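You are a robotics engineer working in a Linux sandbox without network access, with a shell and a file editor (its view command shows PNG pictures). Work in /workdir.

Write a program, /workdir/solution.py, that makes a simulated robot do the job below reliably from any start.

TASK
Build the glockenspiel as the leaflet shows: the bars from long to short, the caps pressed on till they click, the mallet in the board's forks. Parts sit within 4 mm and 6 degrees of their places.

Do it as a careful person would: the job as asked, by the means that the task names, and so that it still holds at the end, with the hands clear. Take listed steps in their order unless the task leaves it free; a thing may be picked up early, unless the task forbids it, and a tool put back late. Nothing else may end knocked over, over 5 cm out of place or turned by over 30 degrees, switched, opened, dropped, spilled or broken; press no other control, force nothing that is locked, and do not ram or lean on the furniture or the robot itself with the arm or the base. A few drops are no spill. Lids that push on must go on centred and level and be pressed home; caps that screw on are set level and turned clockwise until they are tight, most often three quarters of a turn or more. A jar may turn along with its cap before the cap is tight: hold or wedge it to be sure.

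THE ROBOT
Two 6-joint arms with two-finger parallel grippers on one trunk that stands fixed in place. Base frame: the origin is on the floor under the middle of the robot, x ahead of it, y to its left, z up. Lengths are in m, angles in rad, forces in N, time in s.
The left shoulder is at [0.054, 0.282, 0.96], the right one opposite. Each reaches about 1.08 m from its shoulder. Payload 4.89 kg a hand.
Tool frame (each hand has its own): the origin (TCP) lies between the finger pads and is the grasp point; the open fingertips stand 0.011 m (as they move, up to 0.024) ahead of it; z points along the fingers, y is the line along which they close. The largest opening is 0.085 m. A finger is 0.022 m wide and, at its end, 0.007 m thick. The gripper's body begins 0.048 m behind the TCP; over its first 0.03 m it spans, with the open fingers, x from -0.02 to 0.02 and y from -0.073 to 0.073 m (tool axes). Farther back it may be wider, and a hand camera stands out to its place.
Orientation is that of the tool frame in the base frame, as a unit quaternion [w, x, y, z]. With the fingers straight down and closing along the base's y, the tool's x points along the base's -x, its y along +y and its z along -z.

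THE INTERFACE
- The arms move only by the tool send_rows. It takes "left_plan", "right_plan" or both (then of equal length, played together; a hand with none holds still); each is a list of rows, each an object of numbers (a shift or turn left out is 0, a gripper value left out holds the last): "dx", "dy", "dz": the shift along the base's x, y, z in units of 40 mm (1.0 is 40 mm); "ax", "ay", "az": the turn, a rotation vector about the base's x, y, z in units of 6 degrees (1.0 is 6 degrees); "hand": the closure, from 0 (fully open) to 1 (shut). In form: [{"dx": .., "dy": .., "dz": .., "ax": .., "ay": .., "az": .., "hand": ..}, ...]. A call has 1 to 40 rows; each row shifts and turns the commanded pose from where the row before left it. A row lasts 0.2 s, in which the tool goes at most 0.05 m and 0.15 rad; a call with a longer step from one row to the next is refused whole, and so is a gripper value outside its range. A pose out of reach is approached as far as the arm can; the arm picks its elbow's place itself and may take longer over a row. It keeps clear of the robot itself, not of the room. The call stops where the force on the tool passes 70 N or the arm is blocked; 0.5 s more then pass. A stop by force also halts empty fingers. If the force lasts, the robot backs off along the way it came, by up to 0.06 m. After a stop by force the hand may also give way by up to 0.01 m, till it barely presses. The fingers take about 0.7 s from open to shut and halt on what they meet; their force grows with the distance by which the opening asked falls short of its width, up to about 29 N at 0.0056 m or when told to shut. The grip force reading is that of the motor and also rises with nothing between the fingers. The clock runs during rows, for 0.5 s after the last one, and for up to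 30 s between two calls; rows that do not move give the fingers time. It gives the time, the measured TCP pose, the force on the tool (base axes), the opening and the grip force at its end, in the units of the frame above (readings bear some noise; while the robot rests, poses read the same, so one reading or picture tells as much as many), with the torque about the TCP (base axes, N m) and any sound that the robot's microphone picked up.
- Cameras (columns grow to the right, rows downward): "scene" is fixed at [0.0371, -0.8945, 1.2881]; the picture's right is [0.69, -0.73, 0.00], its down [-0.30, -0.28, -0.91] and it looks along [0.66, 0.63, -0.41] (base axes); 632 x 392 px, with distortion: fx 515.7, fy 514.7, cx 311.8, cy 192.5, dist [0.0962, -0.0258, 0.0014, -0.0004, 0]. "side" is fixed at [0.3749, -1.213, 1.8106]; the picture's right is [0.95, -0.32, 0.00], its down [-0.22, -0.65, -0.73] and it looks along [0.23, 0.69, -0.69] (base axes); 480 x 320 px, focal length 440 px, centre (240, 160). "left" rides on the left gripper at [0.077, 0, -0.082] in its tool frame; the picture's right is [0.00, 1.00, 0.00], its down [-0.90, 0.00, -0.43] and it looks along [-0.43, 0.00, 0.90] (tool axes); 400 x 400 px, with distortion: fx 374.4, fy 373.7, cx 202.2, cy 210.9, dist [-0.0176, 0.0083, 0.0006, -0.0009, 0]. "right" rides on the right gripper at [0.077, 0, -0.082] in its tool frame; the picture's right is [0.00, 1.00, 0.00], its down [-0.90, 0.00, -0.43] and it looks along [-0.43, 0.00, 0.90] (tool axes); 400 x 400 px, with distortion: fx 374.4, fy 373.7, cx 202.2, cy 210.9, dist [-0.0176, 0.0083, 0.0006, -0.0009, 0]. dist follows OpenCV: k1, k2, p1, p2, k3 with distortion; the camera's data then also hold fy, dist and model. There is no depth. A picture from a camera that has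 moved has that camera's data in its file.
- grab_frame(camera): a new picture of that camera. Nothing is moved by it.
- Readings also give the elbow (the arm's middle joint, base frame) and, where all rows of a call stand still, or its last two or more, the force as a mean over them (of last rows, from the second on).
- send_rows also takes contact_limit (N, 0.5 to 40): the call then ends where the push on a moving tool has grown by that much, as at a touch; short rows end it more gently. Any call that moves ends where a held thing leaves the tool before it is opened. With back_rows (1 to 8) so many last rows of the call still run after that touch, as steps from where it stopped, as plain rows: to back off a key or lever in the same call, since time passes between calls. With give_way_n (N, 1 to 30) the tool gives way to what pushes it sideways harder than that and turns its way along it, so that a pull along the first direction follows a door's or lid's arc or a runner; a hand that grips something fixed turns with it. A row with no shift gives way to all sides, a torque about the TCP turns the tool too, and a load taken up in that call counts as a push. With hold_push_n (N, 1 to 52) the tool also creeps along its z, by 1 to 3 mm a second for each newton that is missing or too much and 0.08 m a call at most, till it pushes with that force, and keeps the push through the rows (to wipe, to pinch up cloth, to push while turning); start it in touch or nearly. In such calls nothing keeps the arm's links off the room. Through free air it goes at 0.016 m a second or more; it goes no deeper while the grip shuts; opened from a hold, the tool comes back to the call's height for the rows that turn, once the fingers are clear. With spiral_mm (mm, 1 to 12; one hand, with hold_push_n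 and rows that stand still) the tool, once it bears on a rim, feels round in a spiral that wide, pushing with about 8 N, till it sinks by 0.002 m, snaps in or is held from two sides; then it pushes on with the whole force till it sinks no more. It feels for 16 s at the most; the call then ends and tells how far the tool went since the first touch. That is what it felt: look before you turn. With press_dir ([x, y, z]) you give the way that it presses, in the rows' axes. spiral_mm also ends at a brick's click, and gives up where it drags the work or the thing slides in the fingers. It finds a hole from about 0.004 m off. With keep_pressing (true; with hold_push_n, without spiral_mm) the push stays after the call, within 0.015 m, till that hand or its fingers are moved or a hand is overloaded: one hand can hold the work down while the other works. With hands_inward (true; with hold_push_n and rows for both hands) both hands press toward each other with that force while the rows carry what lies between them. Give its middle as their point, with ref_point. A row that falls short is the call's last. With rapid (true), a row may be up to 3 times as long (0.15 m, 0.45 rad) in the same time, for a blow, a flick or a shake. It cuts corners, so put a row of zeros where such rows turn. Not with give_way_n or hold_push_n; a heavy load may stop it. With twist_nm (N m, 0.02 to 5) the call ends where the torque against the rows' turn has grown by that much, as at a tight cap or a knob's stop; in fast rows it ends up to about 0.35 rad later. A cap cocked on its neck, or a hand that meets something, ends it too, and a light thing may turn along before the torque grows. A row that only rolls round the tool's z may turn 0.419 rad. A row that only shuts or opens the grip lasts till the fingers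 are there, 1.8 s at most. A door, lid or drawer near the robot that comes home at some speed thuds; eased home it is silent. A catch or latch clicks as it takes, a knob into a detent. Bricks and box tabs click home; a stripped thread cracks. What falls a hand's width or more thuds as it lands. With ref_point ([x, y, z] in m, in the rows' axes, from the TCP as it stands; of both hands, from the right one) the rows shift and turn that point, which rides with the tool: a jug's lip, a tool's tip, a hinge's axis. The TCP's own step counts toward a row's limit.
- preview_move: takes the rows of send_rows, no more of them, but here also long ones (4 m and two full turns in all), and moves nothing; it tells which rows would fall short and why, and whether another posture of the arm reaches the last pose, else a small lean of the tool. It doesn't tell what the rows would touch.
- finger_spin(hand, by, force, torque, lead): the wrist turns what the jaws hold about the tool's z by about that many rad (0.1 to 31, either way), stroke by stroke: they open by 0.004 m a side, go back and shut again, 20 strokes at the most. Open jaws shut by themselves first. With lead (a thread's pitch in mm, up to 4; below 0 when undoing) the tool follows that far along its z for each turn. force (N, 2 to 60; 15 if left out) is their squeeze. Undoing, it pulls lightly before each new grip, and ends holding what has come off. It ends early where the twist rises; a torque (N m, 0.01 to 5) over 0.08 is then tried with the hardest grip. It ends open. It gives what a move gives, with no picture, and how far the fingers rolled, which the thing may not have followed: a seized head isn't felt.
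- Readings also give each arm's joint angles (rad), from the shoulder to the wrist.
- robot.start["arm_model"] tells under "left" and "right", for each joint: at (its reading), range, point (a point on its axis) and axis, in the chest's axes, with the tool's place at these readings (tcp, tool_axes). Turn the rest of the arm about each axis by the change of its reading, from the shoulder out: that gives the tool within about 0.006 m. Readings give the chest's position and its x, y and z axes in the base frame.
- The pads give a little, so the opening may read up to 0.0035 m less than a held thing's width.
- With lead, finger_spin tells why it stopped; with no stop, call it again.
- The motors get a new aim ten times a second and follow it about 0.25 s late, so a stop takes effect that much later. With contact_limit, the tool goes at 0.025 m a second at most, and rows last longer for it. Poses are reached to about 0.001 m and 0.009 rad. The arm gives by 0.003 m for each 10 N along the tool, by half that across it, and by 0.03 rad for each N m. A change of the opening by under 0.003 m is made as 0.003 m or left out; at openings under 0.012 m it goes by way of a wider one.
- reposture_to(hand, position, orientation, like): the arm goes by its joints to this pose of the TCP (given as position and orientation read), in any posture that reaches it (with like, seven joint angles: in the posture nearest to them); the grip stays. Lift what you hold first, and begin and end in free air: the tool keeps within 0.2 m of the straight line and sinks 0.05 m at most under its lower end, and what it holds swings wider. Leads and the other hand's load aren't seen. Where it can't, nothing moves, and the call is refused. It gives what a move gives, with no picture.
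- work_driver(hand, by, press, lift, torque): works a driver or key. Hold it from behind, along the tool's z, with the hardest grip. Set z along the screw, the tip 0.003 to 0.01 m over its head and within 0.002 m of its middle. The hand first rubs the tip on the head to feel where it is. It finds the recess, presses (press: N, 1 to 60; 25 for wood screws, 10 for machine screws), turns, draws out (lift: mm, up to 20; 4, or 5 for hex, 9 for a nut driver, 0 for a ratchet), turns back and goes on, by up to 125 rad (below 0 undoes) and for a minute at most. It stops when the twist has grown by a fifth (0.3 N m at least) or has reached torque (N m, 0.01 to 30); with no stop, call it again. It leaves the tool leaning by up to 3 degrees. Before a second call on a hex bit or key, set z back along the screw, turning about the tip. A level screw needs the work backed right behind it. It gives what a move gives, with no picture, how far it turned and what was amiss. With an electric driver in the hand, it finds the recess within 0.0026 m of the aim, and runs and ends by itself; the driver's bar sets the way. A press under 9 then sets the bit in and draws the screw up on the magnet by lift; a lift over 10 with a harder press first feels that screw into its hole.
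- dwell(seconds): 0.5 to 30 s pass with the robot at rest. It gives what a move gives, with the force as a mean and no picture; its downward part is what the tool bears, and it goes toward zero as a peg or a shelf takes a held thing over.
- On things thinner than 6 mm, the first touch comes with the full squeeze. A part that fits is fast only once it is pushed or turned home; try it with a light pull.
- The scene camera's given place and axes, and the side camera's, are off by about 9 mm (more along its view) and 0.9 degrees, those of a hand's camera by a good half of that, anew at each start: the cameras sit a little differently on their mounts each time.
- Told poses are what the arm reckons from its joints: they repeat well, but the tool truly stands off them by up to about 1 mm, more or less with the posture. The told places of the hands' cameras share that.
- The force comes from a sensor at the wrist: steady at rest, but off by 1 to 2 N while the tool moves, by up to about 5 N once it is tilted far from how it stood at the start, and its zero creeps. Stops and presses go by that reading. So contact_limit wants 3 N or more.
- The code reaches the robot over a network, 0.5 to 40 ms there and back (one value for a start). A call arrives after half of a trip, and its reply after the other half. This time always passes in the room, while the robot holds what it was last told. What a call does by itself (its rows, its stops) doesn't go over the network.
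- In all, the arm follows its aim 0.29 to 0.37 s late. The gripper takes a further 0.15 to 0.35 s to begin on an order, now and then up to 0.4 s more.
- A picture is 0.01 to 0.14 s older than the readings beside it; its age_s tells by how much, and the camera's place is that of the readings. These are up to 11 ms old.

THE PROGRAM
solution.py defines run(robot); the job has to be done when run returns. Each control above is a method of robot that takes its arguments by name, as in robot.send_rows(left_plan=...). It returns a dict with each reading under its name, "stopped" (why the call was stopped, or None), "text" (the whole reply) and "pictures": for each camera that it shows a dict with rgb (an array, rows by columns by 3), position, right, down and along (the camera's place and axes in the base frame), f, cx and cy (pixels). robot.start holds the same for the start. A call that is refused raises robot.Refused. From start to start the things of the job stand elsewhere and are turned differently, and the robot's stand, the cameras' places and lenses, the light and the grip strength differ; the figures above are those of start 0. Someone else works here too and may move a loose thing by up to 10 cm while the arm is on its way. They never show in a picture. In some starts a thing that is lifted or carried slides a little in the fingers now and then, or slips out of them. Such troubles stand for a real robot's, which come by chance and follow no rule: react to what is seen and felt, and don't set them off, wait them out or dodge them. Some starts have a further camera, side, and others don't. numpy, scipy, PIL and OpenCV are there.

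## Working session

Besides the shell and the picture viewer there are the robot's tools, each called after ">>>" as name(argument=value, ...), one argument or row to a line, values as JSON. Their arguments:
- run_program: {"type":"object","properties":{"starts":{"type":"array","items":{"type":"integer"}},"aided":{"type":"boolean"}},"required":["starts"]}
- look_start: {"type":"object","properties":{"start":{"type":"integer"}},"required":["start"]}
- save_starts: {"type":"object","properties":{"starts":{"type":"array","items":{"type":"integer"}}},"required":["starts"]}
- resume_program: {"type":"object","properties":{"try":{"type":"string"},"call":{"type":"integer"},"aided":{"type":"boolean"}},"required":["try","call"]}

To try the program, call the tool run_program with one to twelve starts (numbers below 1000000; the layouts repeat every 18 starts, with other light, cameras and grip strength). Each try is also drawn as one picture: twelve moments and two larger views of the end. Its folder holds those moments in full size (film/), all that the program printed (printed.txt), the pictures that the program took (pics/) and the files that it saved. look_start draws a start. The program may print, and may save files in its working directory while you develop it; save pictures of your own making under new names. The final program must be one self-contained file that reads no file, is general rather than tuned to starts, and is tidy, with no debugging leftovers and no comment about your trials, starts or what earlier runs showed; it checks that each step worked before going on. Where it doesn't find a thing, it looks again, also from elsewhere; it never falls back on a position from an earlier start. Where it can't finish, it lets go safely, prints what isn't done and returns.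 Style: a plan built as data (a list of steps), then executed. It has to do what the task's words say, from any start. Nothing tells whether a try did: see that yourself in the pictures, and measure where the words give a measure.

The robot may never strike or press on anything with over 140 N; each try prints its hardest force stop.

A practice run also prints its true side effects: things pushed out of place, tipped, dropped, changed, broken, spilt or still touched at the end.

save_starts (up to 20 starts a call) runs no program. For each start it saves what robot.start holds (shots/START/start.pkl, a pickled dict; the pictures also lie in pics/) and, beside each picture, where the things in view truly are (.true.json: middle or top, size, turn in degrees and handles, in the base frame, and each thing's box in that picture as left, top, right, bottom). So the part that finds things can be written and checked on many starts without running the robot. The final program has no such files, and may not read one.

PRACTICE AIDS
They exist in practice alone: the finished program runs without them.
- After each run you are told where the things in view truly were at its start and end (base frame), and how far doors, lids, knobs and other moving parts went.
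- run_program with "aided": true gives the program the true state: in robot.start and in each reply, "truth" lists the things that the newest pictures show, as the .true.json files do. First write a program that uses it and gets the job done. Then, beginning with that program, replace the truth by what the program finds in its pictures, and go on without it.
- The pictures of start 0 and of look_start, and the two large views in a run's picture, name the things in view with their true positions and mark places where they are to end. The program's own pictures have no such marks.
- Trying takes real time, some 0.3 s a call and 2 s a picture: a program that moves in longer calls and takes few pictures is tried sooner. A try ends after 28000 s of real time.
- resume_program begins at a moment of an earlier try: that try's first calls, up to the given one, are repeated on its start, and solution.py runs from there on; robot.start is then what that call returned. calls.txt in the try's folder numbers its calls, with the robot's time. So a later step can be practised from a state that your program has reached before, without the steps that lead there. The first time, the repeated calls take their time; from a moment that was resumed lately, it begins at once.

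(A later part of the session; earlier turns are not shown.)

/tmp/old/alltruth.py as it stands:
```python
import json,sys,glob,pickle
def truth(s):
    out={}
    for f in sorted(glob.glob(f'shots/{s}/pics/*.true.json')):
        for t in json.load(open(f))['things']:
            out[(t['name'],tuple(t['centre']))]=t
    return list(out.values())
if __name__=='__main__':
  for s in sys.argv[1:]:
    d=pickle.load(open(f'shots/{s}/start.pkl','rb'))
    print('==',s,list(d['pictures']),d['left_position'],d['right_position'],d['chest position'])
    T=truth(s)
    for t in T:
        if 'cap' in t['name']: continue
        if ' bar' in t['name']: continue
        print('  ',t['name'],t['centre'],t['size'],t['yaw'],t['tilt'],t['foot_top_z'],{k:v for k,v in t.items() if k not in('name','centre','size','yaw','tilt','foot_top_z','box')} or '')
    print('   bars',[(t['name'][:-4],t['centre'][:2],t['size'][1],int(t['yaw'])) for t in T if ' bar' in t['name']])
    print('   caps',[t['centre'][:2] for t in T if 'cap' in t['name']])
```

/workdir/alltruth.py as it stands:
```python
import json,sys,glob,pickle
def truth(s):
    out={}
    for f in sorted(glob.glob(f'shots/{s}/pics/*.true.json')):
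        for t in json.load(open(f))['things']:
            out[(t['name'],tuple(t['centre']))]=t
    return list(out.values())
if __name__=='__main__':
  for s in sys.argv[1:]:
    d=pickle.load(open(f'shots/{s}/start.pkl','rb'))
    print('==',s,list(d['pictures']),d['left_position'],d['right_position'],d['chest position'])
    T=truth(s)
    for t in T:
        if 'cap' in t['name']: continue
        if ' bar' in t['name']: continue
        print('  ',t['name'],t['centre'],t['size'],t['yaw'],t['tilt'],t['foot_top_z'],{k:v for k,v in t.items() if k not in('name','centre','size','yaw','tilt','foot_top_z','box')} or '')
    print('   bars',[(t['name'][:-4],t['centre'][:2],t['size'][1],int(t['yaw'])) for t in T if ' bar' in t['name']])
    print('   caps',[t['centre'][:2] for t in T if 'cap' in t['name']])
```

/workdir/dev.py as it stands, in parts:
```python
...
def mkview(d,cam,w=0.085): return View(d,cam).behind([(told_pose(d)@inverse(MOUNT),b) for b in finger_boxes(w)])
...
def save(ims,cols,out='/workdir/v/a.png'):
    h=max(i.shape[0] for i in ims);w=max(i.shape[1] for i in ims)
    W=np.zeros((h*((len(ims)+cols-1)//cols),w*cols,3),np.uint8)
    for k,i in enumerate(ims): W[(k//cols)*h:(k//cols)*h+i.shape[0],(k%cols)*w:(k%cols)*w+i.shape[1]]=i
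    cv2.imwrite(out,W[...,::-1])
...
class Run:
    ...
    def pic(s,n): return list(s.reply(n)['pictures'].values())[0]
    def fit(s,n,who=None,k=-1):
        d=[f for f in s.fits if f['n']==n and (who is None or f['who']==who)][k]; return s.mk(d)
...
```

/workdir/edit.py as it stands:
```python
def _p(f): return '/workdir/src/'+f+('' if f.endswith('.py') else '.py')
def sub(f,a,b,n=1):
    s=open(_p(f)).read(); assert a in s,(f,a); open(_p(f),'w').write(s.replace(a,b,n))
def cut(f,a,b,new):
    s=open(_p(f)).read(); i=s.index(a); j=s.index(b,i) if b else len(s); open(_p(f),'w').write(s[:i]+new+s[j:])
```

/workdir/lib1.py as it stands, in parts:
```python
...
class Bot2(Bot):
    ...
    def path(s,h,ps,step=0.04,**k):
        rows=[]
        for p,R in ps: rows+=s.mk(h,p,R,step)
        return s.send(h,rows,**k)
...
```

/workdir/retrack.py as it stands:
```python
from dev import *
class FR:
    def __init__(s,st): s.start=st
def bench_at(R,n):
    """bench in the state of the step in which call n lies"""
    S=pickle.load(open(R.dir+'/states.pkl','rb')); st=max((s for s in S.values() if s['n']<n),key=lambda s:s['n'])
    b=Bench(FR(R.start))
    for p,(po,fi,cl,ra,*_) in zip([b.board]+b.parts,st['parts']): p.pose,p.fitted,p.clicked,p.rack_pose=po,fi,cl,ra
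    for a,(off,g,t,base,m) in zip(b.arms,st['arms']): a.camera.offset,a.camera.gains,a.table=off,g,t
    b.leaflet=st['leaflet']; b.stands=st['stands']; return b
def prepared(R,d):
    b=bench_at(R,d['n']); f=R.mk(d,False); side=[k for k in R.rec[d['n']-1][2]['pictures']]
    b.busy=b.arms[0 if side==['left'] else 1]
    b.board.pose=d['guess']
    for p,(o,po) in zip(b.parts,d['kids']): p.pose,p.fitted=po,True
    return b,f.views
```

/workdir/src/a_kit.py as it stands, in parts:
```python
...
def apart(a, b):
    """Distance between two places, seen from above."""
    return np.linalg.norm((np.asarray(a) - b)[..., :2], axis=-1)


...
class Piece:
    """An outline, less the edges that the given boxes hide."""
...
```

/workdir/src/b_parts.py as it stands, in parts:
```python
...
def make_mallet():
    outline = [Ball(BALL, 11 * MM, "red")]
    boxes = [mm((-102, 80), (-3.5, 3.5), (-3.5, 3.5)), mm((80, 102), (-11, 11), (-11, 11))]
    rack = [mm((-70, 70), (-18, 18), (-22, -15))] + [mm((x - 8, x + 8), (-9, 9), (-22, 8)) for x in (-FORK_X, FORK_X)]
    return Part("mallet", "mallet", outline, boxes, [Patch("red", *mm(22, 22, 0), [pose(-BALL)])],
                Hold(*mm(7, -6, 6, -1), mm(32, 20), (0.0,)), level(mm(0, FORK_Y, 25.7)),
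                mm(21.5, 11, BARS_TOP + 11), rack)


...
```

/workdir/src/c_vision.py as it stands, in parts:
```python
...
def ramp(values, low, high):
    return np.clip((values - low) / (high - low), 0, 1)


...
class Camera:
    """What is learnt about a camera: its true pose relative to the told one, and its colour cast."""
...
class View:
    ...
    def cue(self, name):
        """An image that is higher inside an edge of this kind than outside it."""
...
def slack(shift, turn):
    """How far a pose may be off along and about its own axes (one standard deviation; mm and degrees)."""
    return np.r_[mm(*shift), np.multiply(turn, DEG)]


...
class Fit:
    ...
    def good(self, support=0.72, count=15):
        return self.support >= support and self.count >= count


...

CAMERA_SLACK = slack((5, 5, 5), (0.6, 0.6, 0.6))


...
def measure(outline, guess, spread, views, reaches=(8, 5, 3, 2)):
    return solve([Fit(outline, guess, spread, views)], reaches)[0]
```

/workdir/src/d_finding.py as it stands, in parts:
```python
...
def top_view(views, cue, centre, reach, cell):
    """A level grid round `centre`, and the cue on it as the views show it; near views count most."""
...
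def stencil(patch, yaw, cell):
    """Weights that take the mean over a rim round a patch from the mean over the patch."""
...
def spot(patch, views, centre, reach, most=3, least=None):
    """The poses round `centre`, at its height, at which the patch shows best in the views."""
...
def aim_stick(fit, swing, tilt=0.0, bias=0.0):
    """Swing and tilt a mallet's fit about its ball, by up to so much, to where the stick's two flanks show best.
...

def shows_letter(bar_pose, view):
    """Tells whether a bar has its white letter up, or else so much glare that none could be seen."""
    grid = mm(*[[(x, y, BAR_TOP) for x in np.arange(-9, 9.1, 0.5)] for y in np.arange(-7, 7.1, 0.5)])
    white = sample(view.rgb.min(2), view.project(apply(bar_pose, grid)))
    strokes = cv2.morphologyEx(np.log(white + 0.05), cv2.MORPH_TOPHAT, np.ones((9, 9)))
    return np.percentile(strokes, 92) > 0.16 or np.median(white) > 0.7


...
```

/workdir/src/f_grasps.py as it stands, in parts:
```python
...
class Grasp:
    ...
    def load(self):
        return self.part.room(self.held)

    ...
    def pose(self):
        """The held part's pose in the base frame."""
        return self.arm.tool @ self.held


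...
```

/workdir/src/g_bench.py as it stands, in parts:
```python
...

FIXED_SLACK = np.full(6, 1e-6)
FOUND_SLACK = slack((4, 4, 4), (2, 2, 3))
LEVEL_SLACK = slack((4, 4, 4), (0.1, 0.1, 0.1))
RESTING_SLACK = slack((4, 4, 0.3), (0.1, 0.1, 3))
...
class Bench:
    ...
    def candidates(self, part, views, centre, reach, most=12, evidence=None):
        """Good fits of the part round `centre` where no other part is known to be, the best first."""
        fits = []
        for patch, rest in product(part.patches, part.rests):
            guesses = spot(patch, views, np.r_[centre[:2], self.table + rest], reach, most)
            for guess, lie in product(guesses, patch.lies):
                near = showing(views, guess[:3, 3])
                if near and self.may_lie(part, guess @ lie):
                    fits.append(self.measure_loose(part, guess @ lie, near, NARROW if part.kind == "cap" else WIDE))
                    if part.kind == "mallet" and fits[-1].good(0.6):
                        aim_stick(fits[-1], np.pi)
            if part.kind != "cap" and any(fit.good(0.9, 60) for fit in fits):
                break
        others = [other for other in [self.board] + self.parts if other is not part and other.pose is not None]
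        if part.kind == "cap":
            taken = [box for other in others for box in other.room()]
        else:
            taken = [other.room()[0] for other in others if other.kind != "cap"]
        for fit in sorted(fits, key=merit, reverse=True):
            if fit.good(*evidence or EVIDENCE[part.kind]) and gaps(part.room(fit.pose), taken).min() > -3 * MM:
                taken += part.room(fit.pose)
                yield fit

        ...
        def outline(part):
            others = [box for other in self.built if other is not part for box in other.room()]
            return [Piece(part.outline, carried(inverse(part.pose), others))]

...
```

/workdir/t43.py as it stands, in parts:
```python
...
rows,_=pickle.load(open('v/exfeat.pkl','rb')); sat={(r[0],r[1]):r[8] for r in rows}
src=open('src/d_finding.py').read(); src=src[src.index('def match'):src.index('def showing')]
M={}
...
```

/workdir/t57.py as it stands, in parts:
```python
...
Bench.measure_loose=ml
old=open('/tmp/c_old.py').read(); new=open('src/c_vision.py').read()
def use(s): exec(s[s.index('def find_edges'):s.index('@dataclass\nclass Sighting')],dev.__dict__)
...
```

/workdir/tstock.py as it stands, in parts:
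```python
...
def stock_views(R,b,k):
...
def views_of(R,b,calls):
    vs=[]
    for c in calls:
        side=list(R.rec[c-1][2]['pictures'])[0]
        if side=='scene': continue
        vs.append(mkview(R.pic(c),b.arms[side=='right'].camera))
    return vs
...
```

```bash
cd /workdir && grep -nE "yellow bar" runs/042_start158/log.txt | grep -vE "see_held" | cut -c1-170 | head -30; cat tstock.py
```

```text
82:  fit candidates yellow bar [44, 42] (664.8 -317.4 731.6|y89.9 t0.0) d (3.90 0.66 0.05|-0.00 0.00 -2.09) sup 0.63 n240
83:  fit candidates yellow bar [44, 42] (665.4 -316.2 739.1|y89.6 t1.9) d (1.19 -0.56 7.54|-1.84 -0.27 -0.27) sup 0.71 n272
84:  fit candidates yellow bar [44, 34, 42] (665.4 -228.3 731.6|y89.3 t0.0) d (-0.00 0.25 0.04|-0.00 -0.00 1.34) sup 0.56 n214
85:  fit candidates yellow bar [44, 34, 42] (666.0 -228.3 737.8|y89.5 t1.6) d (-0.01 -0.69 6.19|-1.60 0.26 0.15) sup 0.64 n241
86:  fit candidates yellow bar [44, 42, 34] (665.1 -268.8 731.6|y89.6 t0.0) d (4.45 0.68 0.03|-0.00 0.00 1.63) sup 0.62 n234
87:  fit candidates yellow bar [44, 42, 34] (665.8 -272.7 739.3|y89.4 t1.8) d (-3.85 -0.74 7.70|-1.76 0.26 -0.19) sup 0.66 n250
88:  fit candidates yellow bar [42, 44] (664.8 -360.3 731.6|y90.1 t0.0) d (0.00 0.81 0.05|-0.00 0.00 -1.88) sup 0.63 n235
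89:  fit candidates yellow bar [42, 44] (665.3 -360.3 739.7|y89.9 t1.9) d (-0.00 -0.51 8.15|-1.85 0.12 -0.21) sup 0.70 n258
90:  fit candidates yellow bar [44, 42] (665.1 -316.5 733.5|y89.8 t2.6) d (0.44 -1.41 13.99|-2.58 -0.13 -0.12) sup 0.71 n272
91:  fit candidates yellow bar [44, 34, 42] (665.7 -231.3 732.8|y89.5 t2.1) d (-0.03 -1.72 13.29|-2.09 -0.12 -0.33) sup 0.63 n238
92:  fit candidates yellow bar [44, 42, 34] (665.4 -275.5 733.5|y89.6 t2.4) d (-1.59 -1.61 13.96|-2.39 0.52 -0.16) sup 0.69 n262
93:  fit candidates yellow bar [42, 44] (665.1 -354.4 733.3|y89.9 t2.5) d (0.00 -1.46 13.74|-2.50 -0.23 -0.00) sup 0.66 n258
94:  fit candidates yellow bar [55] (669.7 473.3 750.6|y89.6 t0.0) d (-0.48 1.94 0.04|-0.00 0.00 1.60) sup 0.76 n145
95:  fit candidates yellow bar [55] (670.7 471.3 758.7|y89.8 t0.9) d (-1.95 -1.10 8.16|-0.87 0.11 0.20) sup 0.75 n142
96:  fit candidates yellow bar [44, 42] (665.6 -315.6 750.5|y89.4 t0.0) d (-0.30 0.00 -0.03|-0.00 0.00 1.40) sup 0.69 n258
97:  fit candidates yellow bar [44, 42] (665.6 -315.8 746.1|y89.6 t1.5) d (-0.19 -0.03 -4.36|-1.46 -0.21 0.17) sup 0.71 n268
98:  fit candidates yellow bar [55] (669.4 437.4 750.6|y89.8 t0.0) d (2.70 -0.69 0.04|-0.00 -0.00 1.84) sup 0.71 n146
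99:  fit candidates yellow bar [55] (670.7 438.3 759.4|y89.8 t0.9) d (0.96 -1.31 8.84|-0.86 -0.09 -0.02) sup 0.71 n145
100:  fit candidates yellow bar [57, 55] (670.2 287.1 757.2|y89.7 t1.0) d (-0.38 -0.41 6.63|-0.83 0.60 -0.07) sup 0.73 n200
101:  fit candidates yellow bar [55] (669.7 395.7 750.6|y90.3 t0.0) d (0.00 -1.05 0.03|-0.00 -0.00 2.35) sup 0.66 n126
102:  fit candidates yellow bar [55] (670.5 396.4 758.1|y90.0 t0.8) d (0.71 -0.88 7.57|-0.75 -0.37 -0.36) sup 0.69 n128
103:  fit candidates yellow bar [55, 57] (669.7 356.5 750.6|y90.2 t0.0) d (-0.21 -1.06 0.02|-0.00 -0.00 2.17) sup 0.61 n148
104:  fit candidates yellow bar [55, 57] (670.3 356.7 757.5|y89.9 t0.8) d (0.23 -0.67 6.96|-0.71 -0.43 -0.28) sup 0.70 n165
105:  fit candidates yellow bar [44, 42] (666.0 -267.4 750.5|y89.3 t0.0) d (2.95 -0.32 -0.02|-0.00 -0.00 1.34) sup 0.72 n214
106:  fit candidates yellow bar [44, 42] (666.1 -267.1 748.1|y89.4 t1.6) d (0.22 -0.03 -2.40|-1.40 -0.74 0.09) sup 0.72 n216
107:  fit candidates yellow bar [55] (670.0 513.6 750.6|y89.2 t0.0) d (0.81 1.63 0.02|-0.00 0.00 1.25) sup 0.84 n103
108:  fit candidates yellow bar [55] (670.8 516.1 757.7|y89.8 t1.1) d (2.52 -0.78 7.16|-0.64 0.87 0.55) sup 0.86 n98
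109:  fit candidates yellow bar [57, 55] (670.2 246.3 759.9|y89.9 t1.2) d (-0.52 -0.52 9.37|-1.20 0.05 -0.06) sup 0.70 n211
110:  fit candidates yellow bar [44, 34] (666.8 -228.3 750.5|y89.5 t0.0) d (-0.00 -1.17 -0.01|-0.00 0.00 1.48) sup 0.61 n189
111:  fit candidates yellow bar [44, 34] (666.7 -228.3 747.0|y89.6 t1.6) d (0.02 0.09 -3.56|-0.53 1.47 0.14) sup 0.63 n196
# replay take_stock on recorded views: python3 tstock.py RUN[:k] ...
from retrack import *
from alltruth import truth
import time
def stock_views(R,b,k):
    ds=[d for d in R.fits if d['who']=='track' and len(d['views'])==4 and not any(0 for _ in ())]
    # a take_stock is a track with >=3 views directly after a long series of pictures
    out=[]
    L=open(R.dir+'/log.txt').read().split('\n')
    import re
    for d in R.fits:
        if d['who']!='track': continue
        n=d['n']; m=n; calls=[]
        while m>0:
            name,kw,r=R.rec[m-1]
            if name=='grab_frame': calls.append(m)
            elif any(f['n']==m for f in R.fits): break
            if name=='grab_frame' and m!=n and any(f['n']==m for f in R.fits): calls.pop(); break
            m-=1
        if len(calls)>=9: out.append((n,sorted(calls)))
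    return out
def views_of(R,b,calls):
    vs=[]
    for c in calls:
        side=list(R.rec[c-1][2]['pictures'])[0]
        if side=='scene': continue
        vs.append(mkview(R.pic(c),b.arms[side=='right'].camera))
    return vs
if __name__=='__main__':
  for a in sys.argv[1:]:
    name,k=(a.split(':')+['0'])[:2]; R=Run(name); S=stock_views(R,None,0); n,calls=S[int(k)]
    b=bench_at(R,n); b.busy=b.arms[0]
    if int(k)==0: calls=calls[-12:]
    vs=views_of(R,b,calls)
    for p in b.parts:
        if p.fitted and p.pose is None: p.pose=b.goal(p)
    b.tour=lambda arm,looks,c,vs=vs,b=b: vs if arm is b.arms[0] else []
    t=time.process_time(); b.take_stock(); t=time.process_time()-t
    T=[x for x in truth(int(R.dir.split('start')[-1])%18) if x['name']=='pin cap']
    out=[]
    for c in b.caps:
        if c.fitted: continue
        if c.pose is None: out.append('None'); continue
        e=min(apart(apply(c.pose,CAP_MIDDLE),np.array(x['centre'])) for x in T)*1000
        out.append("%.0f,%.0f"%tuple(c.pose[:2,3]*1000)+("" if tilt_of(c.pose)<.1 and abs(c.pose[2,3]-.72)<.004 else fmt(c.pose)))
    print([fmt(r.pose) for r in b.rails if r.pose is not None and not r.fitted])
    print(a,len(S),n,len(vs),'%.1fs'%t,'missing',[p.name for p in b.parts if p.pose is None and p.kind!='cap'],' '.join(out))
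    for t in truth(int(R.dir.split('start')[-1])%18):
        nm=t['name'].replace('felted ',''); p=[p for p in b.parts if p.name==nm]
        if p and p[0].pose is not None and not p[0].fitted and apart(p[0].pose[:3,3],np.array(t['centre']))>0.006: print('   OFF',nm,t['centre'],fmt(p[0].pose))
```

```bash
cd /workdir && grep -nE "yellow bar" runs/042_start158/log.txt | awk 'NR>30' | grep -vE "see_held" | grep -E "sup (0\.[89]|1\.)|plan|TROUBLE|confirm" | cut -c1-150 | head -30; python3 - <<'E'
from alltruth import truth
print([t for t in truth(158%18) if 'yellow' in t['name']])
E
cat > t83.py <<'E'
from dev import *
R=Run('042_start158')
ims=[]
d=[d for d in R.fits if d['name']=='yellow bar'][0]
for c in (55,57,44):
    side=list(R.rec[c-1][2]['pictures'])[0]
    dd=[v for f in R.fits for v in f['views'] if v[0]==c][0]
    v=mkview(R.pic(c),Camera(dd[1],dd[2]))
    ims.append(cv2.resize(v.picture['rgb'],None,fx=1.5,fy=1.5))
    ims.append(cv2.resize(np.uint8(np.dstack([v.cue('yellow')]*3)*255),None,fx=1.5,fy=1.5))
save(ims[0::2]+ims[1::2],3)
E
python3 t83.py
```

```text
127:  fit candidates yellow bar [55] (671.2 507.6 761.6|y89.7 t0.0) d (0.84 0.43 0.03|-0.00 0.00 1.75) sup 0.87 n106
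128:  fit candidates yellow bar [55] (671.6 508.6 764.9|y89.8 t0.4) d (1.08 -0.41 3.28|-0.38 0.22 0.07) sup 0.88 n106
330:plan yellow bar (671.2 507.6 761.6|y89.7 t0.0) left lean 20 cant -0 x -3 open 41 turns 0 180 0.1s
332:  fit confirm yellow bar [144] (667.7 509.3 761.6|y89.8 t0.0) d (1.76 3.54 0.02|-0.00 -0.00 0.02) sup 0.44 n85
333:  fit confirm yellow bar [144] (665.7 521.3 745.1|y88.8 t8.4) d (11.96 2.04 -16.45|-1.20 -8.34 -1.08) sup 0.57 n102
335:  fit candidates yellow bar [144] (664.6 475.5 737.4|y89.8 t0.8) d (-0.01 0.33 5.74|0.05 -0.75 -0.01) sup 0.80 n108
348:plan yellow bar (664.6 475.5 737.4|y89.8 t0.8) left lean 20 cant -0 x -3 open 41 turns 0 180 0.1s
350:  fit confirm yellow bar [146] (664.1 475.6 737.6|y89.8 t0.7) d (0.09 0.54 0.21|-0.00 0.02 0.05) sup 0.75 n144
351:  fit confirm yellow bar [146] (664.1 479.0 738.3|y89.8 t0.8) d (3.45 0.00 0.62|-0.03 -0.02 -0.00) sup 0.75 n144
357:TROUBLE #151 the fingers didn't shut on the yellow bar
390:  fit candidates yellow bar [177, 167, 175] (753.5 164.5 730.5|y174.0 t0.7) d (0.57 2.78 10.89|-0.69 -0.10 2.74) sup 0.97 n305
448:plan yellow bar (753.5 164.5 730.5|y174.0 t0.7) right lean 15 cant -0 x -0 open 41 turns 180 180 0.1s
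451:  fit confirm yellow bar [180] (752.7 165.4 731.6|y-5.8 t0.0) d (-0.91 0.81 0.33|-0.00 -0.00 0.16) sup 1.00 n188
478:  seated yellow bar [197] (0.00 0.00 -0.00|-0.00 -0.00 -0.00) sup 0.94 n168
480:  seated yellow bar [197] (0.74 -0.16 0.29|0.25 0.04 -0.49) sup 0.98 n177
740:plan yellow bar's cap (901.1 -380.3 719.6|y0.0 t0.0) right lean 5 cant -0 x -1 open 29 turns 0 345 0.3s
742:  fit confirm yellow bar's cap [360] (901.7 -379.9 719.3|y0.0 t0.0) d (0.59 0.40 0.01|-0.00 0.00 0.01) sup 0.96 n25
767:  seated yellow bar's cap [375] (1.15 -0.81 0.35|0.07 -0.12 -0.00) sup 0.96 n25
1136:  seated yellow bar [558, 560, 562] (0.00 0.00 -0.00|-0.00 -0.00 -0.00) sup 0.93 n272
1144:  seated yellow bar's cap [558, 560, 562] (0.00 -0.00 0.00|0.00 0.00 0.00) sup 0.93 n73
1154:  seated yellow bar [558, 560, 562] (0.67 -0.30 -0.10|-0.13 -0.06 -0.67) sup 1.00 n289
1162:  seated yellow bar's cap [558, 560, 562] (0.77 -0.33 0.55|-0.24 0.21 0.04) sup 0.95 n75
[{'name': 'yellow bar', 'centre': [0.754, 0.165, 0.734], 'size': [0.025, 0.146, 0.005], 'yaw': -96.0, 'tilt': 0, 'foot_top_z': [0.732, 0.737], 'box': [180, 121, 222, 133]}]
```

View /workdir/v/a.png

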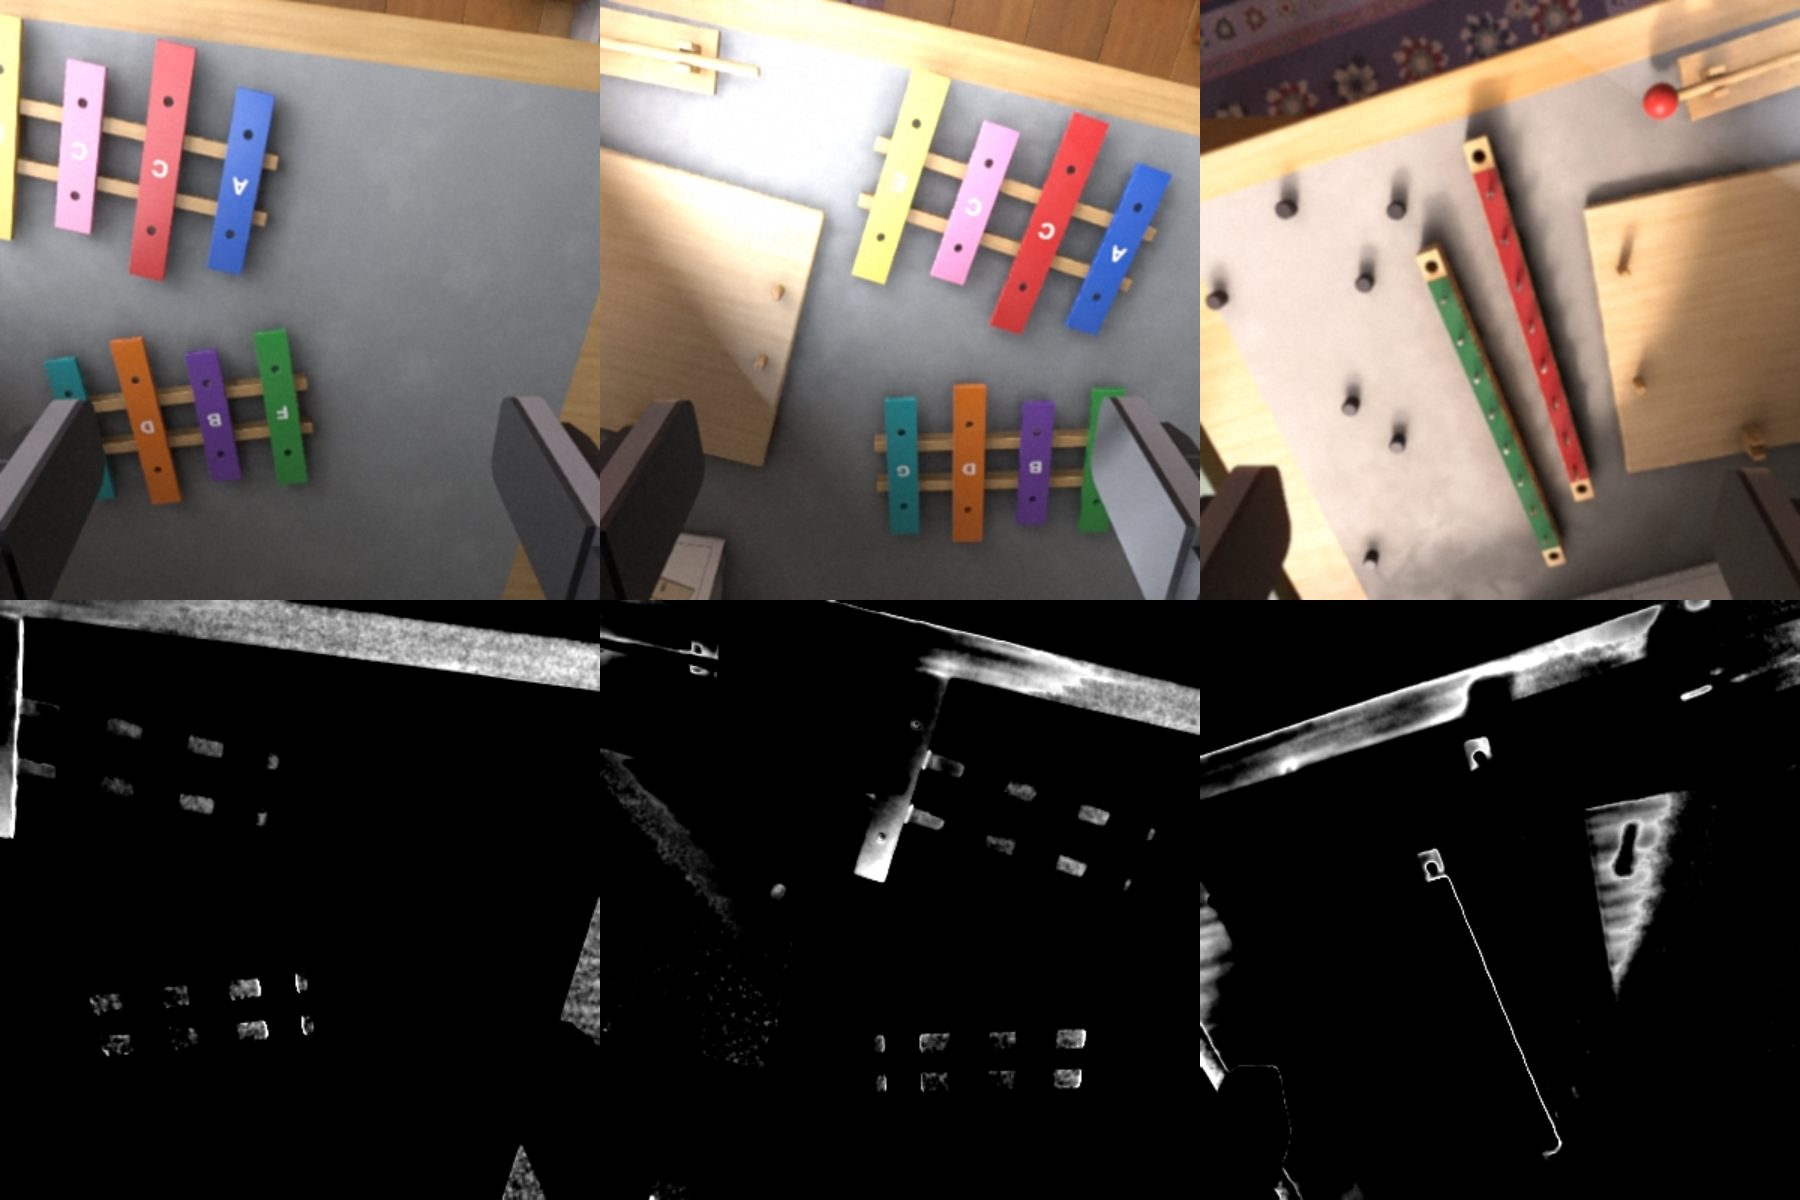

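```bash
cd /workdir && grep -h "camera" runs/042_start158/log.txt | cut -c1-140; cat > t84.py <<'E'
from dev import *
R=Run('042_start158')
for c,pts in ((57,[(205,70),(200,110),(185,170),(300,30),(350,45)]),(55,[(5,60),(5,130),(250,25)])):
    dd=[v for f in R.fits for v in f['views'] if v[0]==c][0]
    v=mkview(R.pic(c),Camera(dd[1],dd[2])); print(dd[2])
    for x,y in pts: print(c,(x,y),v.picture['rgb'][y,x],np.round([h[y,x] for h in v.hsv],2))
E
python3 t84.py; grep -h "camera (" runs/04[0-2]*/log.txt | grep -o "\[.*\]" | awk '{gsub(/[][]/,""); printf "%.2f %.2f %.2f\n",$1,$2,$3}' | sort -u | awk '{print $3/$1}' | sort -n | awk '{a[NR]=$1} END{print a[1],a[int(NR*.1)],a[int(NR/2)],a[int(NR*.9)],a[NR],NR}'; cat colstat.py | head -40
```

```text
STEP calibrate the left camera after #7
  camera (0.69 3.81 -3.72|-0.07 0.20 0.35) [0.9086758 1.0136986 1.0946501]
  camera (2.82 5.96 -3.75|0.12 -0.11 0.43) [0.9086758 1.0136986 1.0946501]
STEP calibrate the right camera after #17
  camera (-0.67 -9.45 6.88|-0.45 0.30 -0.58) [0.9054054 1.0158731 1.0965152]
  camera (0.32 -7.42 6.59|-0.20 0.15 -0.58) [0.9054054 1.0158731 1.0965152]
[0.9086758 1.0136986 1.0946501]
57 (205, 70) [253 254 195] [64.01  0.07  0.91]
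57 (200, 110) [255 254 191] [60.35  0.1   0.91]
57 (185, 170) [255 255 159] [60.    0.25  0.91]
57 (300, 30) [148 100  64] [29.25  0.48  0.53]
57 (350, 45) [153 102  57] [32.3   0.53  0.56]
[0.9086758 1.0136986 1.0946501]
55 (5, 60) [255 255 186] [60.42  0.12  0.91]
55 (5, 130) [255 255 169] [60.01  0.2   0.91]
55 (250, 25) [222 181 127] [42.19  0.31  0.79]
0.923077 0.990099 1.09375 1.1978 1.23077 23
import pickle,numpy as np,cv2,glob,os
from alltruth import truth
from collections import defaultdict
def proj(d,X):
    Rc=np.array([d['right'],d['down'],d['along']]);K=np.array([[d['f'],0,d['cx']],[0,d.get('fy',d['f']),d['cy']],[0,0,1]])
    Xc=Rc@(np.array(X)-d['position'])
    return cv2.projectPoints(Xc[None],np.zeros(3),np.zeros(3),K,np.array(d.get('dist',[0]*5),float))[0][0,0]
st=defaultdict(list)
for s in os.listdir('shots'):
    P=pickle.load(open(f'shots/{s}/start.pkl','rb'))['pictures']
    for c in('left','right'):
        d=P[c]; im=cv2.GaussianBlur(d['rgb'].astype(np.float32)/255,(0,0),1); hsv=cv2.cvtColor(im,cv2.COLOR_RGB2HSV)
        g=hsv[(hsv[...,1]<0.25)&(hsv[...,2]>0.3)]; gg=im[(hsv[...,1]<0.25)&(hsv[...,2]>0.3)]
        m=np.median(gg,0); st['greyrgb'].append(m/m[1])
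        for t in truth(s):
            if 'cap' in t['name'] or 'mallet' in t['name']: continue
            u,v=proj(d,t['centre'])
            if not(10<u<390 and 10<v<280): continue
            r=5 if 'rail' not in t['name'] else 9
            w=hsv[int(v)-r-3:int(v)+r+4,int(u)-r:int(u)+r+1].reshape(-1,3)
            if 'rail' in t['name']:
                k=(np.abs((w[:,0]-(355 if 'red' in t['name'] else 145)+180)%360-180)<22)&(w[:,1]>.3); w=w[k]
                if len(w)<20: continue
            w=w[w[:,1]>=np.median(w[:,1])]; w[:,0]=(w[:,0]+20)%360-20
            st[t['name']].append(np.median(w,0))
for k,v in st.items():
    v=np.array(v); print(k,len(v),*[np.round(np.percentile(v[:,i],[0,10,50,90,100]),2) for i in range(3)])
```

```bash
cd /workdir && ls runs | cut -c1-3 | uniq -c | tail -12; ls runs/038*/pics 2>/dev/null | head -3; du -sh runs; df -h /workdir | tail -1; cat > t85.py <<'E'
# support of a bar's holes alone, for true and false candidates in the first stock
from tstock import *
out=[]
for name in sys.argv[1:]:
  for dd in sorted(glob.glob('runs/%s*'%name)):
    try: R=Run(os.path.basename(dd))
    except Exception as e: continue
    S=pickle.load(open(R.dir+'/states.pkl','rb'))
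    if 'fit the red rail' not in S: continue
    n1=S['fit the red rail']['n']; T={t['name']:t for t in truth(int(R.dir.split('start')[-1])%18)}
    for d in R.fits:
        if d['who']=='candidates' and d['name'].endswith(' bar') and d['n']<=n1 and d['sup']>0.72 and d['count']>=40 and d['name'] in T:
            ok=apart(d['pose'][:3,3],np.array(T[d['name']]['centre']))<0.008
            f=R.mk(d); P=f.outline[0]
            g=measure([Piece(P.outline[1:],P.hiders)],d['pose'],FIXED_SLACK,f.views,(2,))
            out.append((bool(ok),d['sup'],g.support,g.count,g.visible,d['count'],os.path.basename(dd),d['name'],d['pose'][2,3]))
pickle.dump(out,open('/tmp/holes.pkl','wb'))
t=[o for o in out if o[0]]; f=[o for o in out if not o[0]]
print(len(t),len(f)); print('true holes',np.round(np.percentile([o[2] for o in t],[0,1,5,25,50]),2))
for o in sorted(t,key=lambda o:o[2])[:12]: print(o)
print('false')
for o in sorted(f,key=lambda o:-o[2])[:12]: print(o)
for o in sorted(f,key=lambda o:-o[1])[:12]: print(o)
E
time python3 t85.py 039 040 041 042 043
```

```text
      4 032
      1 033
      1 034
     12 035
      1 036
     12 037
     12 038
     12 039
      1 040
      1 041
     12 042
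      8 043
runs/038_start130/pics:
000_left.json
000_left.png
6.1G	runs
/dev/vda        252G  7.7G   74G  10% /
255 261
true holes [0.84 0.91 0.99 1.   1.  ]
(True, np.float64(0.9401568310959715), np.float64(0.8426014754927197), 81, np.float64(33.46195950554495), 450, '039_start153', 'green bar', np.float64(0.7312196466500025))
(True, np.float64(0.947602064021267), np.float64(0.874437116895613), 84, np.float64(34.07731687963141), 349, '039_start153', 'purple bar', np.float64(0.7312864279858039))
(True, np.float64(0.9697362389804471), np.float64(0.8894647388074599), 67, np.float64(29.07235587452462), 248, '043_start206', 'teal bar', np.float64(0.7309266059628919))
(True, np.float64(0.9831109908723558), np.float64(0.9191230651504538), 59, np.float64(26.967375548711153), 302, '039_start149', 'yellow bar', np.float64(0.7311883863925382))
(True, np.float64(0.9838688463261515), np.float64(0.9339832662637567), 60, np.float64(26.008644029634887), 326, '042_start162', 'yellow bar', np.float64(0.7320965246615353))
(True, np.float64(0.98415300438361), np.float64(0.9367181276188602), 75, np.float64(31.66205816934132), 316, '043_start200', 'yellow bar', np.float64(0.7317541859203806))
(True, np.float64(0.9677700047599845), np.float64(0.9446896118497331), 87, np.float64(38.00545312581007), 286, '039_start155', 'yellow bar', np.float64(0.7316462576752383))
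(True, np.float64(0.9850124552773346), np.float64(0.9481762280459864), 87, np.float64(35.1968897091817), 323, '043_start202', 'teal bar', np.float64(0.7299636655764942))
(True, np.float64(0.9909895232070827), np.float64(0.963828251310262), 92, np.float64(34.950367162740555), 388, '039_start153', 'teal bar', np.float64(0.7307189655341626))
(True, np.float64(0.9943797983257882), np.float64(0.9689333714646562), 62, np.float64(24.991951984438117), 347, '039_start147', 'red bar', np.float64(0.7311491517596489))
(True, np.float64(0.9942023386944072), np.float64(0.9755061989299941), 94, np.float64(40.249658780029804), 418, '042_start159', 'purple bar', np.float64(0.7319785539242322))
(True, np.float64(0.9944377904810755), np.float64(0.9759945213711447), 94, np.float64(34.88433067783078), 440, '043_start201', 'teal bar', np.float64(0.7309333135426581))
false
(False, np.float64(0.8027925687209846), np.float64(1.0000000000000002), 26, np.float64(10.702291730233547), 104, '043_start202', 'blue bar', np.float64(0.7294517074568748))
(False, np.float64(0.7484588091953268), np.float64(1.0), 32, np.float64(13.203861039242287), 144, '039_start147', 'red bar', np.float64(0.731250488787279))
(False, np.float64(0.7435836709962844), np.float64(1.0), 32, np.float64(13.179660241374602), 146, '039_start147', 'red bar', np.float64(0.7305191781152064))
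(False, np.float64(0.7776750637943817), np.float64(1.0), 32, np.float64(13.152789985914353), 108, '039_start148', 'blue bar', np.float64(0.7314294572027503))
(False, np.float64(0.7860441528079052), np.float64(1.0), 32, np.float64(13.15237311895521), 109, '039_start148', 'blue bar', np.float64(0.731246589056558))
(False, np.float64(0.7245646673467889), np.float64(1.0), 32, np.float64(14.186808140764732), 101, '039_start149', 'red bar', np.float64(0.7318277087972778))
(False, np.float64(0.7221632861755416), np.float64(1.0), 32, np.float64(13.786122103531696), 101, '039_start156', 'red bar', np.float64(0.731778568267954))
(False, np.float64(0.722131904703843), np.float64(1.0), 32, np.float64(13.797385242375537), 101, '039_start156', 'red bar', np.float64(0.7320563913927483))
(False, np.float64(0.7520106593788343), np.float64(1.0), 32, np.float64(13.131142134805774), 107, '042_start148', 'blue bar', np.float64(0.7314583439174712))
(False, np.float64(0.7376276720021033), np.float64(1.0), 32, np.float64(13.140641636820927), 104, '042_start148', 'blue bar', np.float64(0.7316015726749251))
(False, np.float64(0.8579480924505913), np.float64(1.0), 16, np.float64(7.031991925564373), 83, '042_start159', 'yellow bar', np.float64(0.731947700077734))
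(False, np.float64(0.8578157153041766), np.float64(1.0), 16, np.float64(7.03126215379095), 83, '042_start159', 'yellow bar', np.float64(0.7318079172697588))
(False, np.float64(0.9514899234013912), np.float64(0.0), 0, 0, 136, '042_start162', 'green bar', np.float64(0.7360747293391422))
(False, np.float64(0.9458832600747327), np.float64(0.0), 0, 0, 139, '039_start157', 'green bar', np.float64(0.7198865170288385))
(False, np.float64(0.9449046788129941), np.float64(0.0), 0, 0, 140, '039_start153', 'green bar', np.float64(0.720742277064431))
(False, np.float64(0.9448067233965708), np.float64(1.0), 16, np.float64(7.140344710133062), 77, '042_start159', 'blue bar', np.float64(0.7319537338672976))
(False, np.float64(0.9439516589172544), np.float64(0.0), 0, 0, 137, '039_start156', 'green bar', np.float64(0.7201399430363953))
(False, np.float64(0.9438991920620642), np.float64(0.0), 0, 0, 148, '042_start162', 'green bar', np.float64(0.7364143672694878))
(False, np.float64(0.941296126741243), np.float64(0.0), 0, 0, 159, '039_start149', 'green bar', np.float64(0.7196727000369826))
(False, np.float64(0.9411503160946486), np.float64(0.0), 0, 0, 141, '039_start153', 'green bar', np.float64(0.7214758908669647))
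(False, np.float64(0.9403982614177377), np.float64(0.0), 0, 0, 159, '042_start159', 'green bar', np.float64(0.7189206286716635))
(False, np.float64(0.9401406469583148), np.float64(0.0), 0, 0, 140, '043_start201', 'green bar', np.float64(0.7203802281757337))
(False, np.float64(0.9354275325768987), np.float64(0.0), 0, 0, 140, '043_start207', 'green bar', np.float64(0.719914951102302))
(False, np.float64(0.9339818512137419), np.float64(0.0), 0, 0, 139, '039_start155', 'green bar', np.float64(0.7205159585801408))
real	0m19.535s
user	0m18.657s
sys	0m1.013s
```

```bash
cd /workdir && cat > e3.py <<'E'
from edit import *
sub('d_finding','''def shows_letter(''','''def seek_holes(fit, bar):
    """A bar with no hole to be seen loses some of its support: it may be a strip of wood."""
    if not measure(bar.outline[1:], fit.pose, FIXED_SLACK, fit.views, (2,)).good(0.4, 6):
        fit.found *= 0.7


def shows_letter(''')
sub('g_bench','''FIXED_SLACK = np.full(6, 1e-6)
''','')
sub('c_vision','''CAMERA_SLACK = slack((5, 5, 5), (0.6, 0.6, 0.6))
''','''FIXED_SLACK = np.full(6, 1e-6)
CAMERA_SLACK = slack((5, 5, 5), (0.6, 0.6, 0.6))
''')
sub('g_bench','''                        aim_stick(fits[-1], np.pi)
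''','''                        aim_stick(fits[-1], np.pi)
                    elif part.kind == "bar":
                        seek_holes(fits[-1], part)
''')
sub('b_parts','(-22, -15)','(-22, -16)')
E
python3 e3.py; python3 tplan.py mallet 4 14; cat > t86.py <<'E'
# spot score at the true place and find result for pale bars, old and boosted saturation
from tstock import *
import dev
def hsv_new(self):
    levelled = np.minimum(self.rgb, self.camera.gains.min())
    hue,sat,val=cv2.split(cv2.cvtColor(cv2.GaussianBlur(levelled, (0, 0), 0.7), cv2.COLOR_RGB2HSV))
    return hue,sat*(1+BOOST*ramp(val/self.camera.gains.min(),0.97,1)),val
res=[]
for name in sys.argv[1:]:
  for dd in sorted(glob.glob('runs/%s*'%name)):
    R=Run(os.path.basename(dd))
    try: n,calls=stock_views(R,None,0)[0]
    except Exception: continue
    T={t['name']:t for t in truth(int(R.dir.split('start')[-1])%18)}
    line=os.path.basename(dd)
    for BOOST in (0,1.5):
        b=bench_at(R,n); b.busy=b.arms[0]; vs=views_of(R,b,calls[-12:])
        for v in vs: v.__dict__['hsv']=hsv_new(v)
        for p in (b.bars[2],b.bars[7]):
            if p.name not in T: continue
            t=T[p.name]; c=b.board.pose[:3,3]; patch=p.patches[0]
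            grid,image=top_view(vs,patch.colour,np.r_[c[:2],b.table+0.017],0.72,0.003)
            sc=cv2.filter2D(image,-1,stencil(patch,np.radians(t['yaw']+90),0.003))
            s=sc[apart(grid,np.array(t['centre']))<0.006].max()
            G=spot(patch,vs,np.r_[c[:2],b.table+0.012],0.72,12)
            rank=[i for i,g in enumerate(G) if apart(g[:3,3],np.array(t['centre']))<0.03]
            line+='  %s %.2f r%s/%d'%(p.name[0],s,rank[0] if rank else '-',len(G))
        line+=' |'
    print(line,flush=True)
E
time python3 t86.py 038 039 042 043
```

```text
4 mallet r L-10 C12 x17 s692/786 r-82/101
14 mallet r L24 C-17 x14 s760/788 r113/-75 away
038_start130  y 0.81 r0/8  p 0.79 r0/12 |  y 0.86 r0/10  p 0.83 r0/12 |
038_start131  y 0.54 r0/12  p 0.46 r0/12 |  y 0.61 r1/12  p 0.47 r0/12 |
038_start135  y 0.94 r0/12  p 0.95 r0/12 |  y 0.94 r0/12  p 0.95 r0/12 |
038_start137  y 0.87 r0/12  p 0.93 r0/12 |  y 0.87 r0/12  p 0.93 r0/12 |
038_start138  y 0.84 r0/6  p 0.91 r0/12 |  y 0.85 r0/9  p 0.94 r0/12 |
038_start139  y 0.60 r1/12  p 0.51 r0/11 |  y 0.64 r1/12  p 0.58 r0/12 |
038_start140  y 0.95 r0/5  p 0.93 r0/12 |  y 0.95 r0/5  p 0.94 r0/12 |
038_start141  y 0.95 r0/12  p 0.89 r0/12 |  y 0.95 r0/12  p 0.89 r0/12 |
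038_start142  y 0.85 r0/12  p 0.89 r0/12 |  y 0.85 r0/12  p 0.89 r0/12 |
038_start143  y 0.92 r0/10  p 0.93 r0/12 |  y 0.93 r0/12  p 0.93 r0/12 |
038_start144  y 0.93 r0/9  p 0.91 r0/12 |  y 0.93 r0/9  p 0.91 r0/12 |
038_start145  y 0.72 r0/6  p 0.82 r0/11 |  y 0.87 r0/9  p 0.92 r0/11 |
039_start146  y 0.55 r2/11  p 0.56 r0/12 |  y 0.75 r0/12  p 0.80 r0/12 |
039_start147  y 0.92 r0/12  p 0.88 r0/12 |  y 0.92 r0/12  p 0.88 r0/12 |
039_start148  y 0.32 r0/8  p 0.55 r0/12 |  y 0.44 r2/10  p 0.61 r0/12 |
039_start149  y 0.85 r0/10  p 0.93 r0/12 |  y 0.89 r0/9  p 0.93 r0/12 |
039_start150  y 0.90 r0/5  p 0.85 r0/12 |  y 0.90 r0/5  p 0.85 r0/12 |
039_start151  y 0.84 r0/6  p 0.80 r0/12 |  y 0.91 r0/10  p 0.90 r0/12 |
039_start152  y 0.91 r0/5  p 0.92 r0/12 |  y 0.91 r0/5  p 0.92 r0/12 |
039_start153  y 0.33 r1/6  p 0.41 r1/10 |  y 0.44 r0/9  p 0.49 r0/10 |
039_start154  y 0.76 r0/12  p 0.78 r0/12 |  y 0.76 r0/12  p 0.78 r0/12 |
039_start155  y 0.91 r0/12  p 0.94 r0/9 |  y 0.91 r0/12  p 0.94 r0/9 |
039_start156  y 0.89 r0/10  p 0.93 r0/12 |  y 0.89 r0/12  p 0.93 r0/12 |
039_start157  y 0.91 r0/10  p 0.91 r0/12 |  y 0.91 r0/10  p 0.91 r0/12 |
042_start148  y 0.32 r0/5  p 0.54 r0/12 |  y 0.45 r2/7  p 0.61 r0/12 |
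042_start158  y 0.41 r-/12  p 0.40 r1/12 |  y 0.65 r8/12  p 0.74 r0/12 |
042_start159  y 0.90 r0/12  p 0.91 r0/12 |  y 0.91 r0/12  p 0.92 r0/12 |
042_start160  y 0.88 r0/12  p 0.84 r0/12 |  y 0.88 r0/12  p 0.84 r0/12 |
042_start161  y 0.67 r0/12  p 0.77 r0/12 |  y 0.74 r4/12  p 0.78 r0/12 |
042_start162  y 0.72 r0/10  p 0.91 r0/12 |  y 0.73 r0/12  p 0.91 r0/12 |
042_start163  y 0.88 r0/12  p 0.84 r0/12 |  y 0.89 r0/12  p 0.86 r0/12 |
042_start164  y 0.90 r0/5  p 0.94 r0/12 |  y 0.90 r0/5  p 0.94 r0/12 |
042_start165  y 0.93 r0/12  p 0.92 r0/8 |  y 0.93 r0/12  p 0.92 r0/8 |
042_start166  y 0.83 r0/5  p 0.79 r0/12 |  y 0.83 r0/5  p 0.79 r0/12 |
042_start167  y 0.86 r0/12  p 0.92 r0/12 |  y 0.86 r0/12  p 0.92 r0/12 |
042_start168  y 0.92 r0/9  p 0.88 r0/11 |  y 0.92 r0/12  p 0.88 r0/11 |
043_start200  y 0.91 r0/10  p 0.91 r0/12 |  y 0.91 r0/12  p 0.91 r0/12 |
043_start201  y 0.94 r0/5  p 0.90 r0/12 |  y 0.94 r0/6  p 0.90 r0/12 |
043_start202  y 0.85 r0/12  p 0.89 r0/12 |  y 0.85 r0/12  p 0.90 r0/12 |
043_start203  y 0.93 r0/5  p 0.94 r0/12 |  y 0.93 r0/5  p 0.94 r0/12 |
043_start204  y 0.93 r0/12  p 0.84 r0/11 |  y 0.93 r0/12  p 0.84 r0/11 |
043_start205  y 0.92 r0/11  p 0.90 r0/12 |  y 0.92 r0/11  p 0.90 r0/12 |
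043_start206  y 0.90 r0/12  p 0.92 r0/12 |  y 0.90 r0/12  p 0.92 r0/12 |
043_start207  y 0.88 r0/8  p 0.94 r0/12 |  y 0.88 r0/9  p 0.94 r0/12 |
real	4m7.931s
user	4m4.430s
sys	0m9.755s
```

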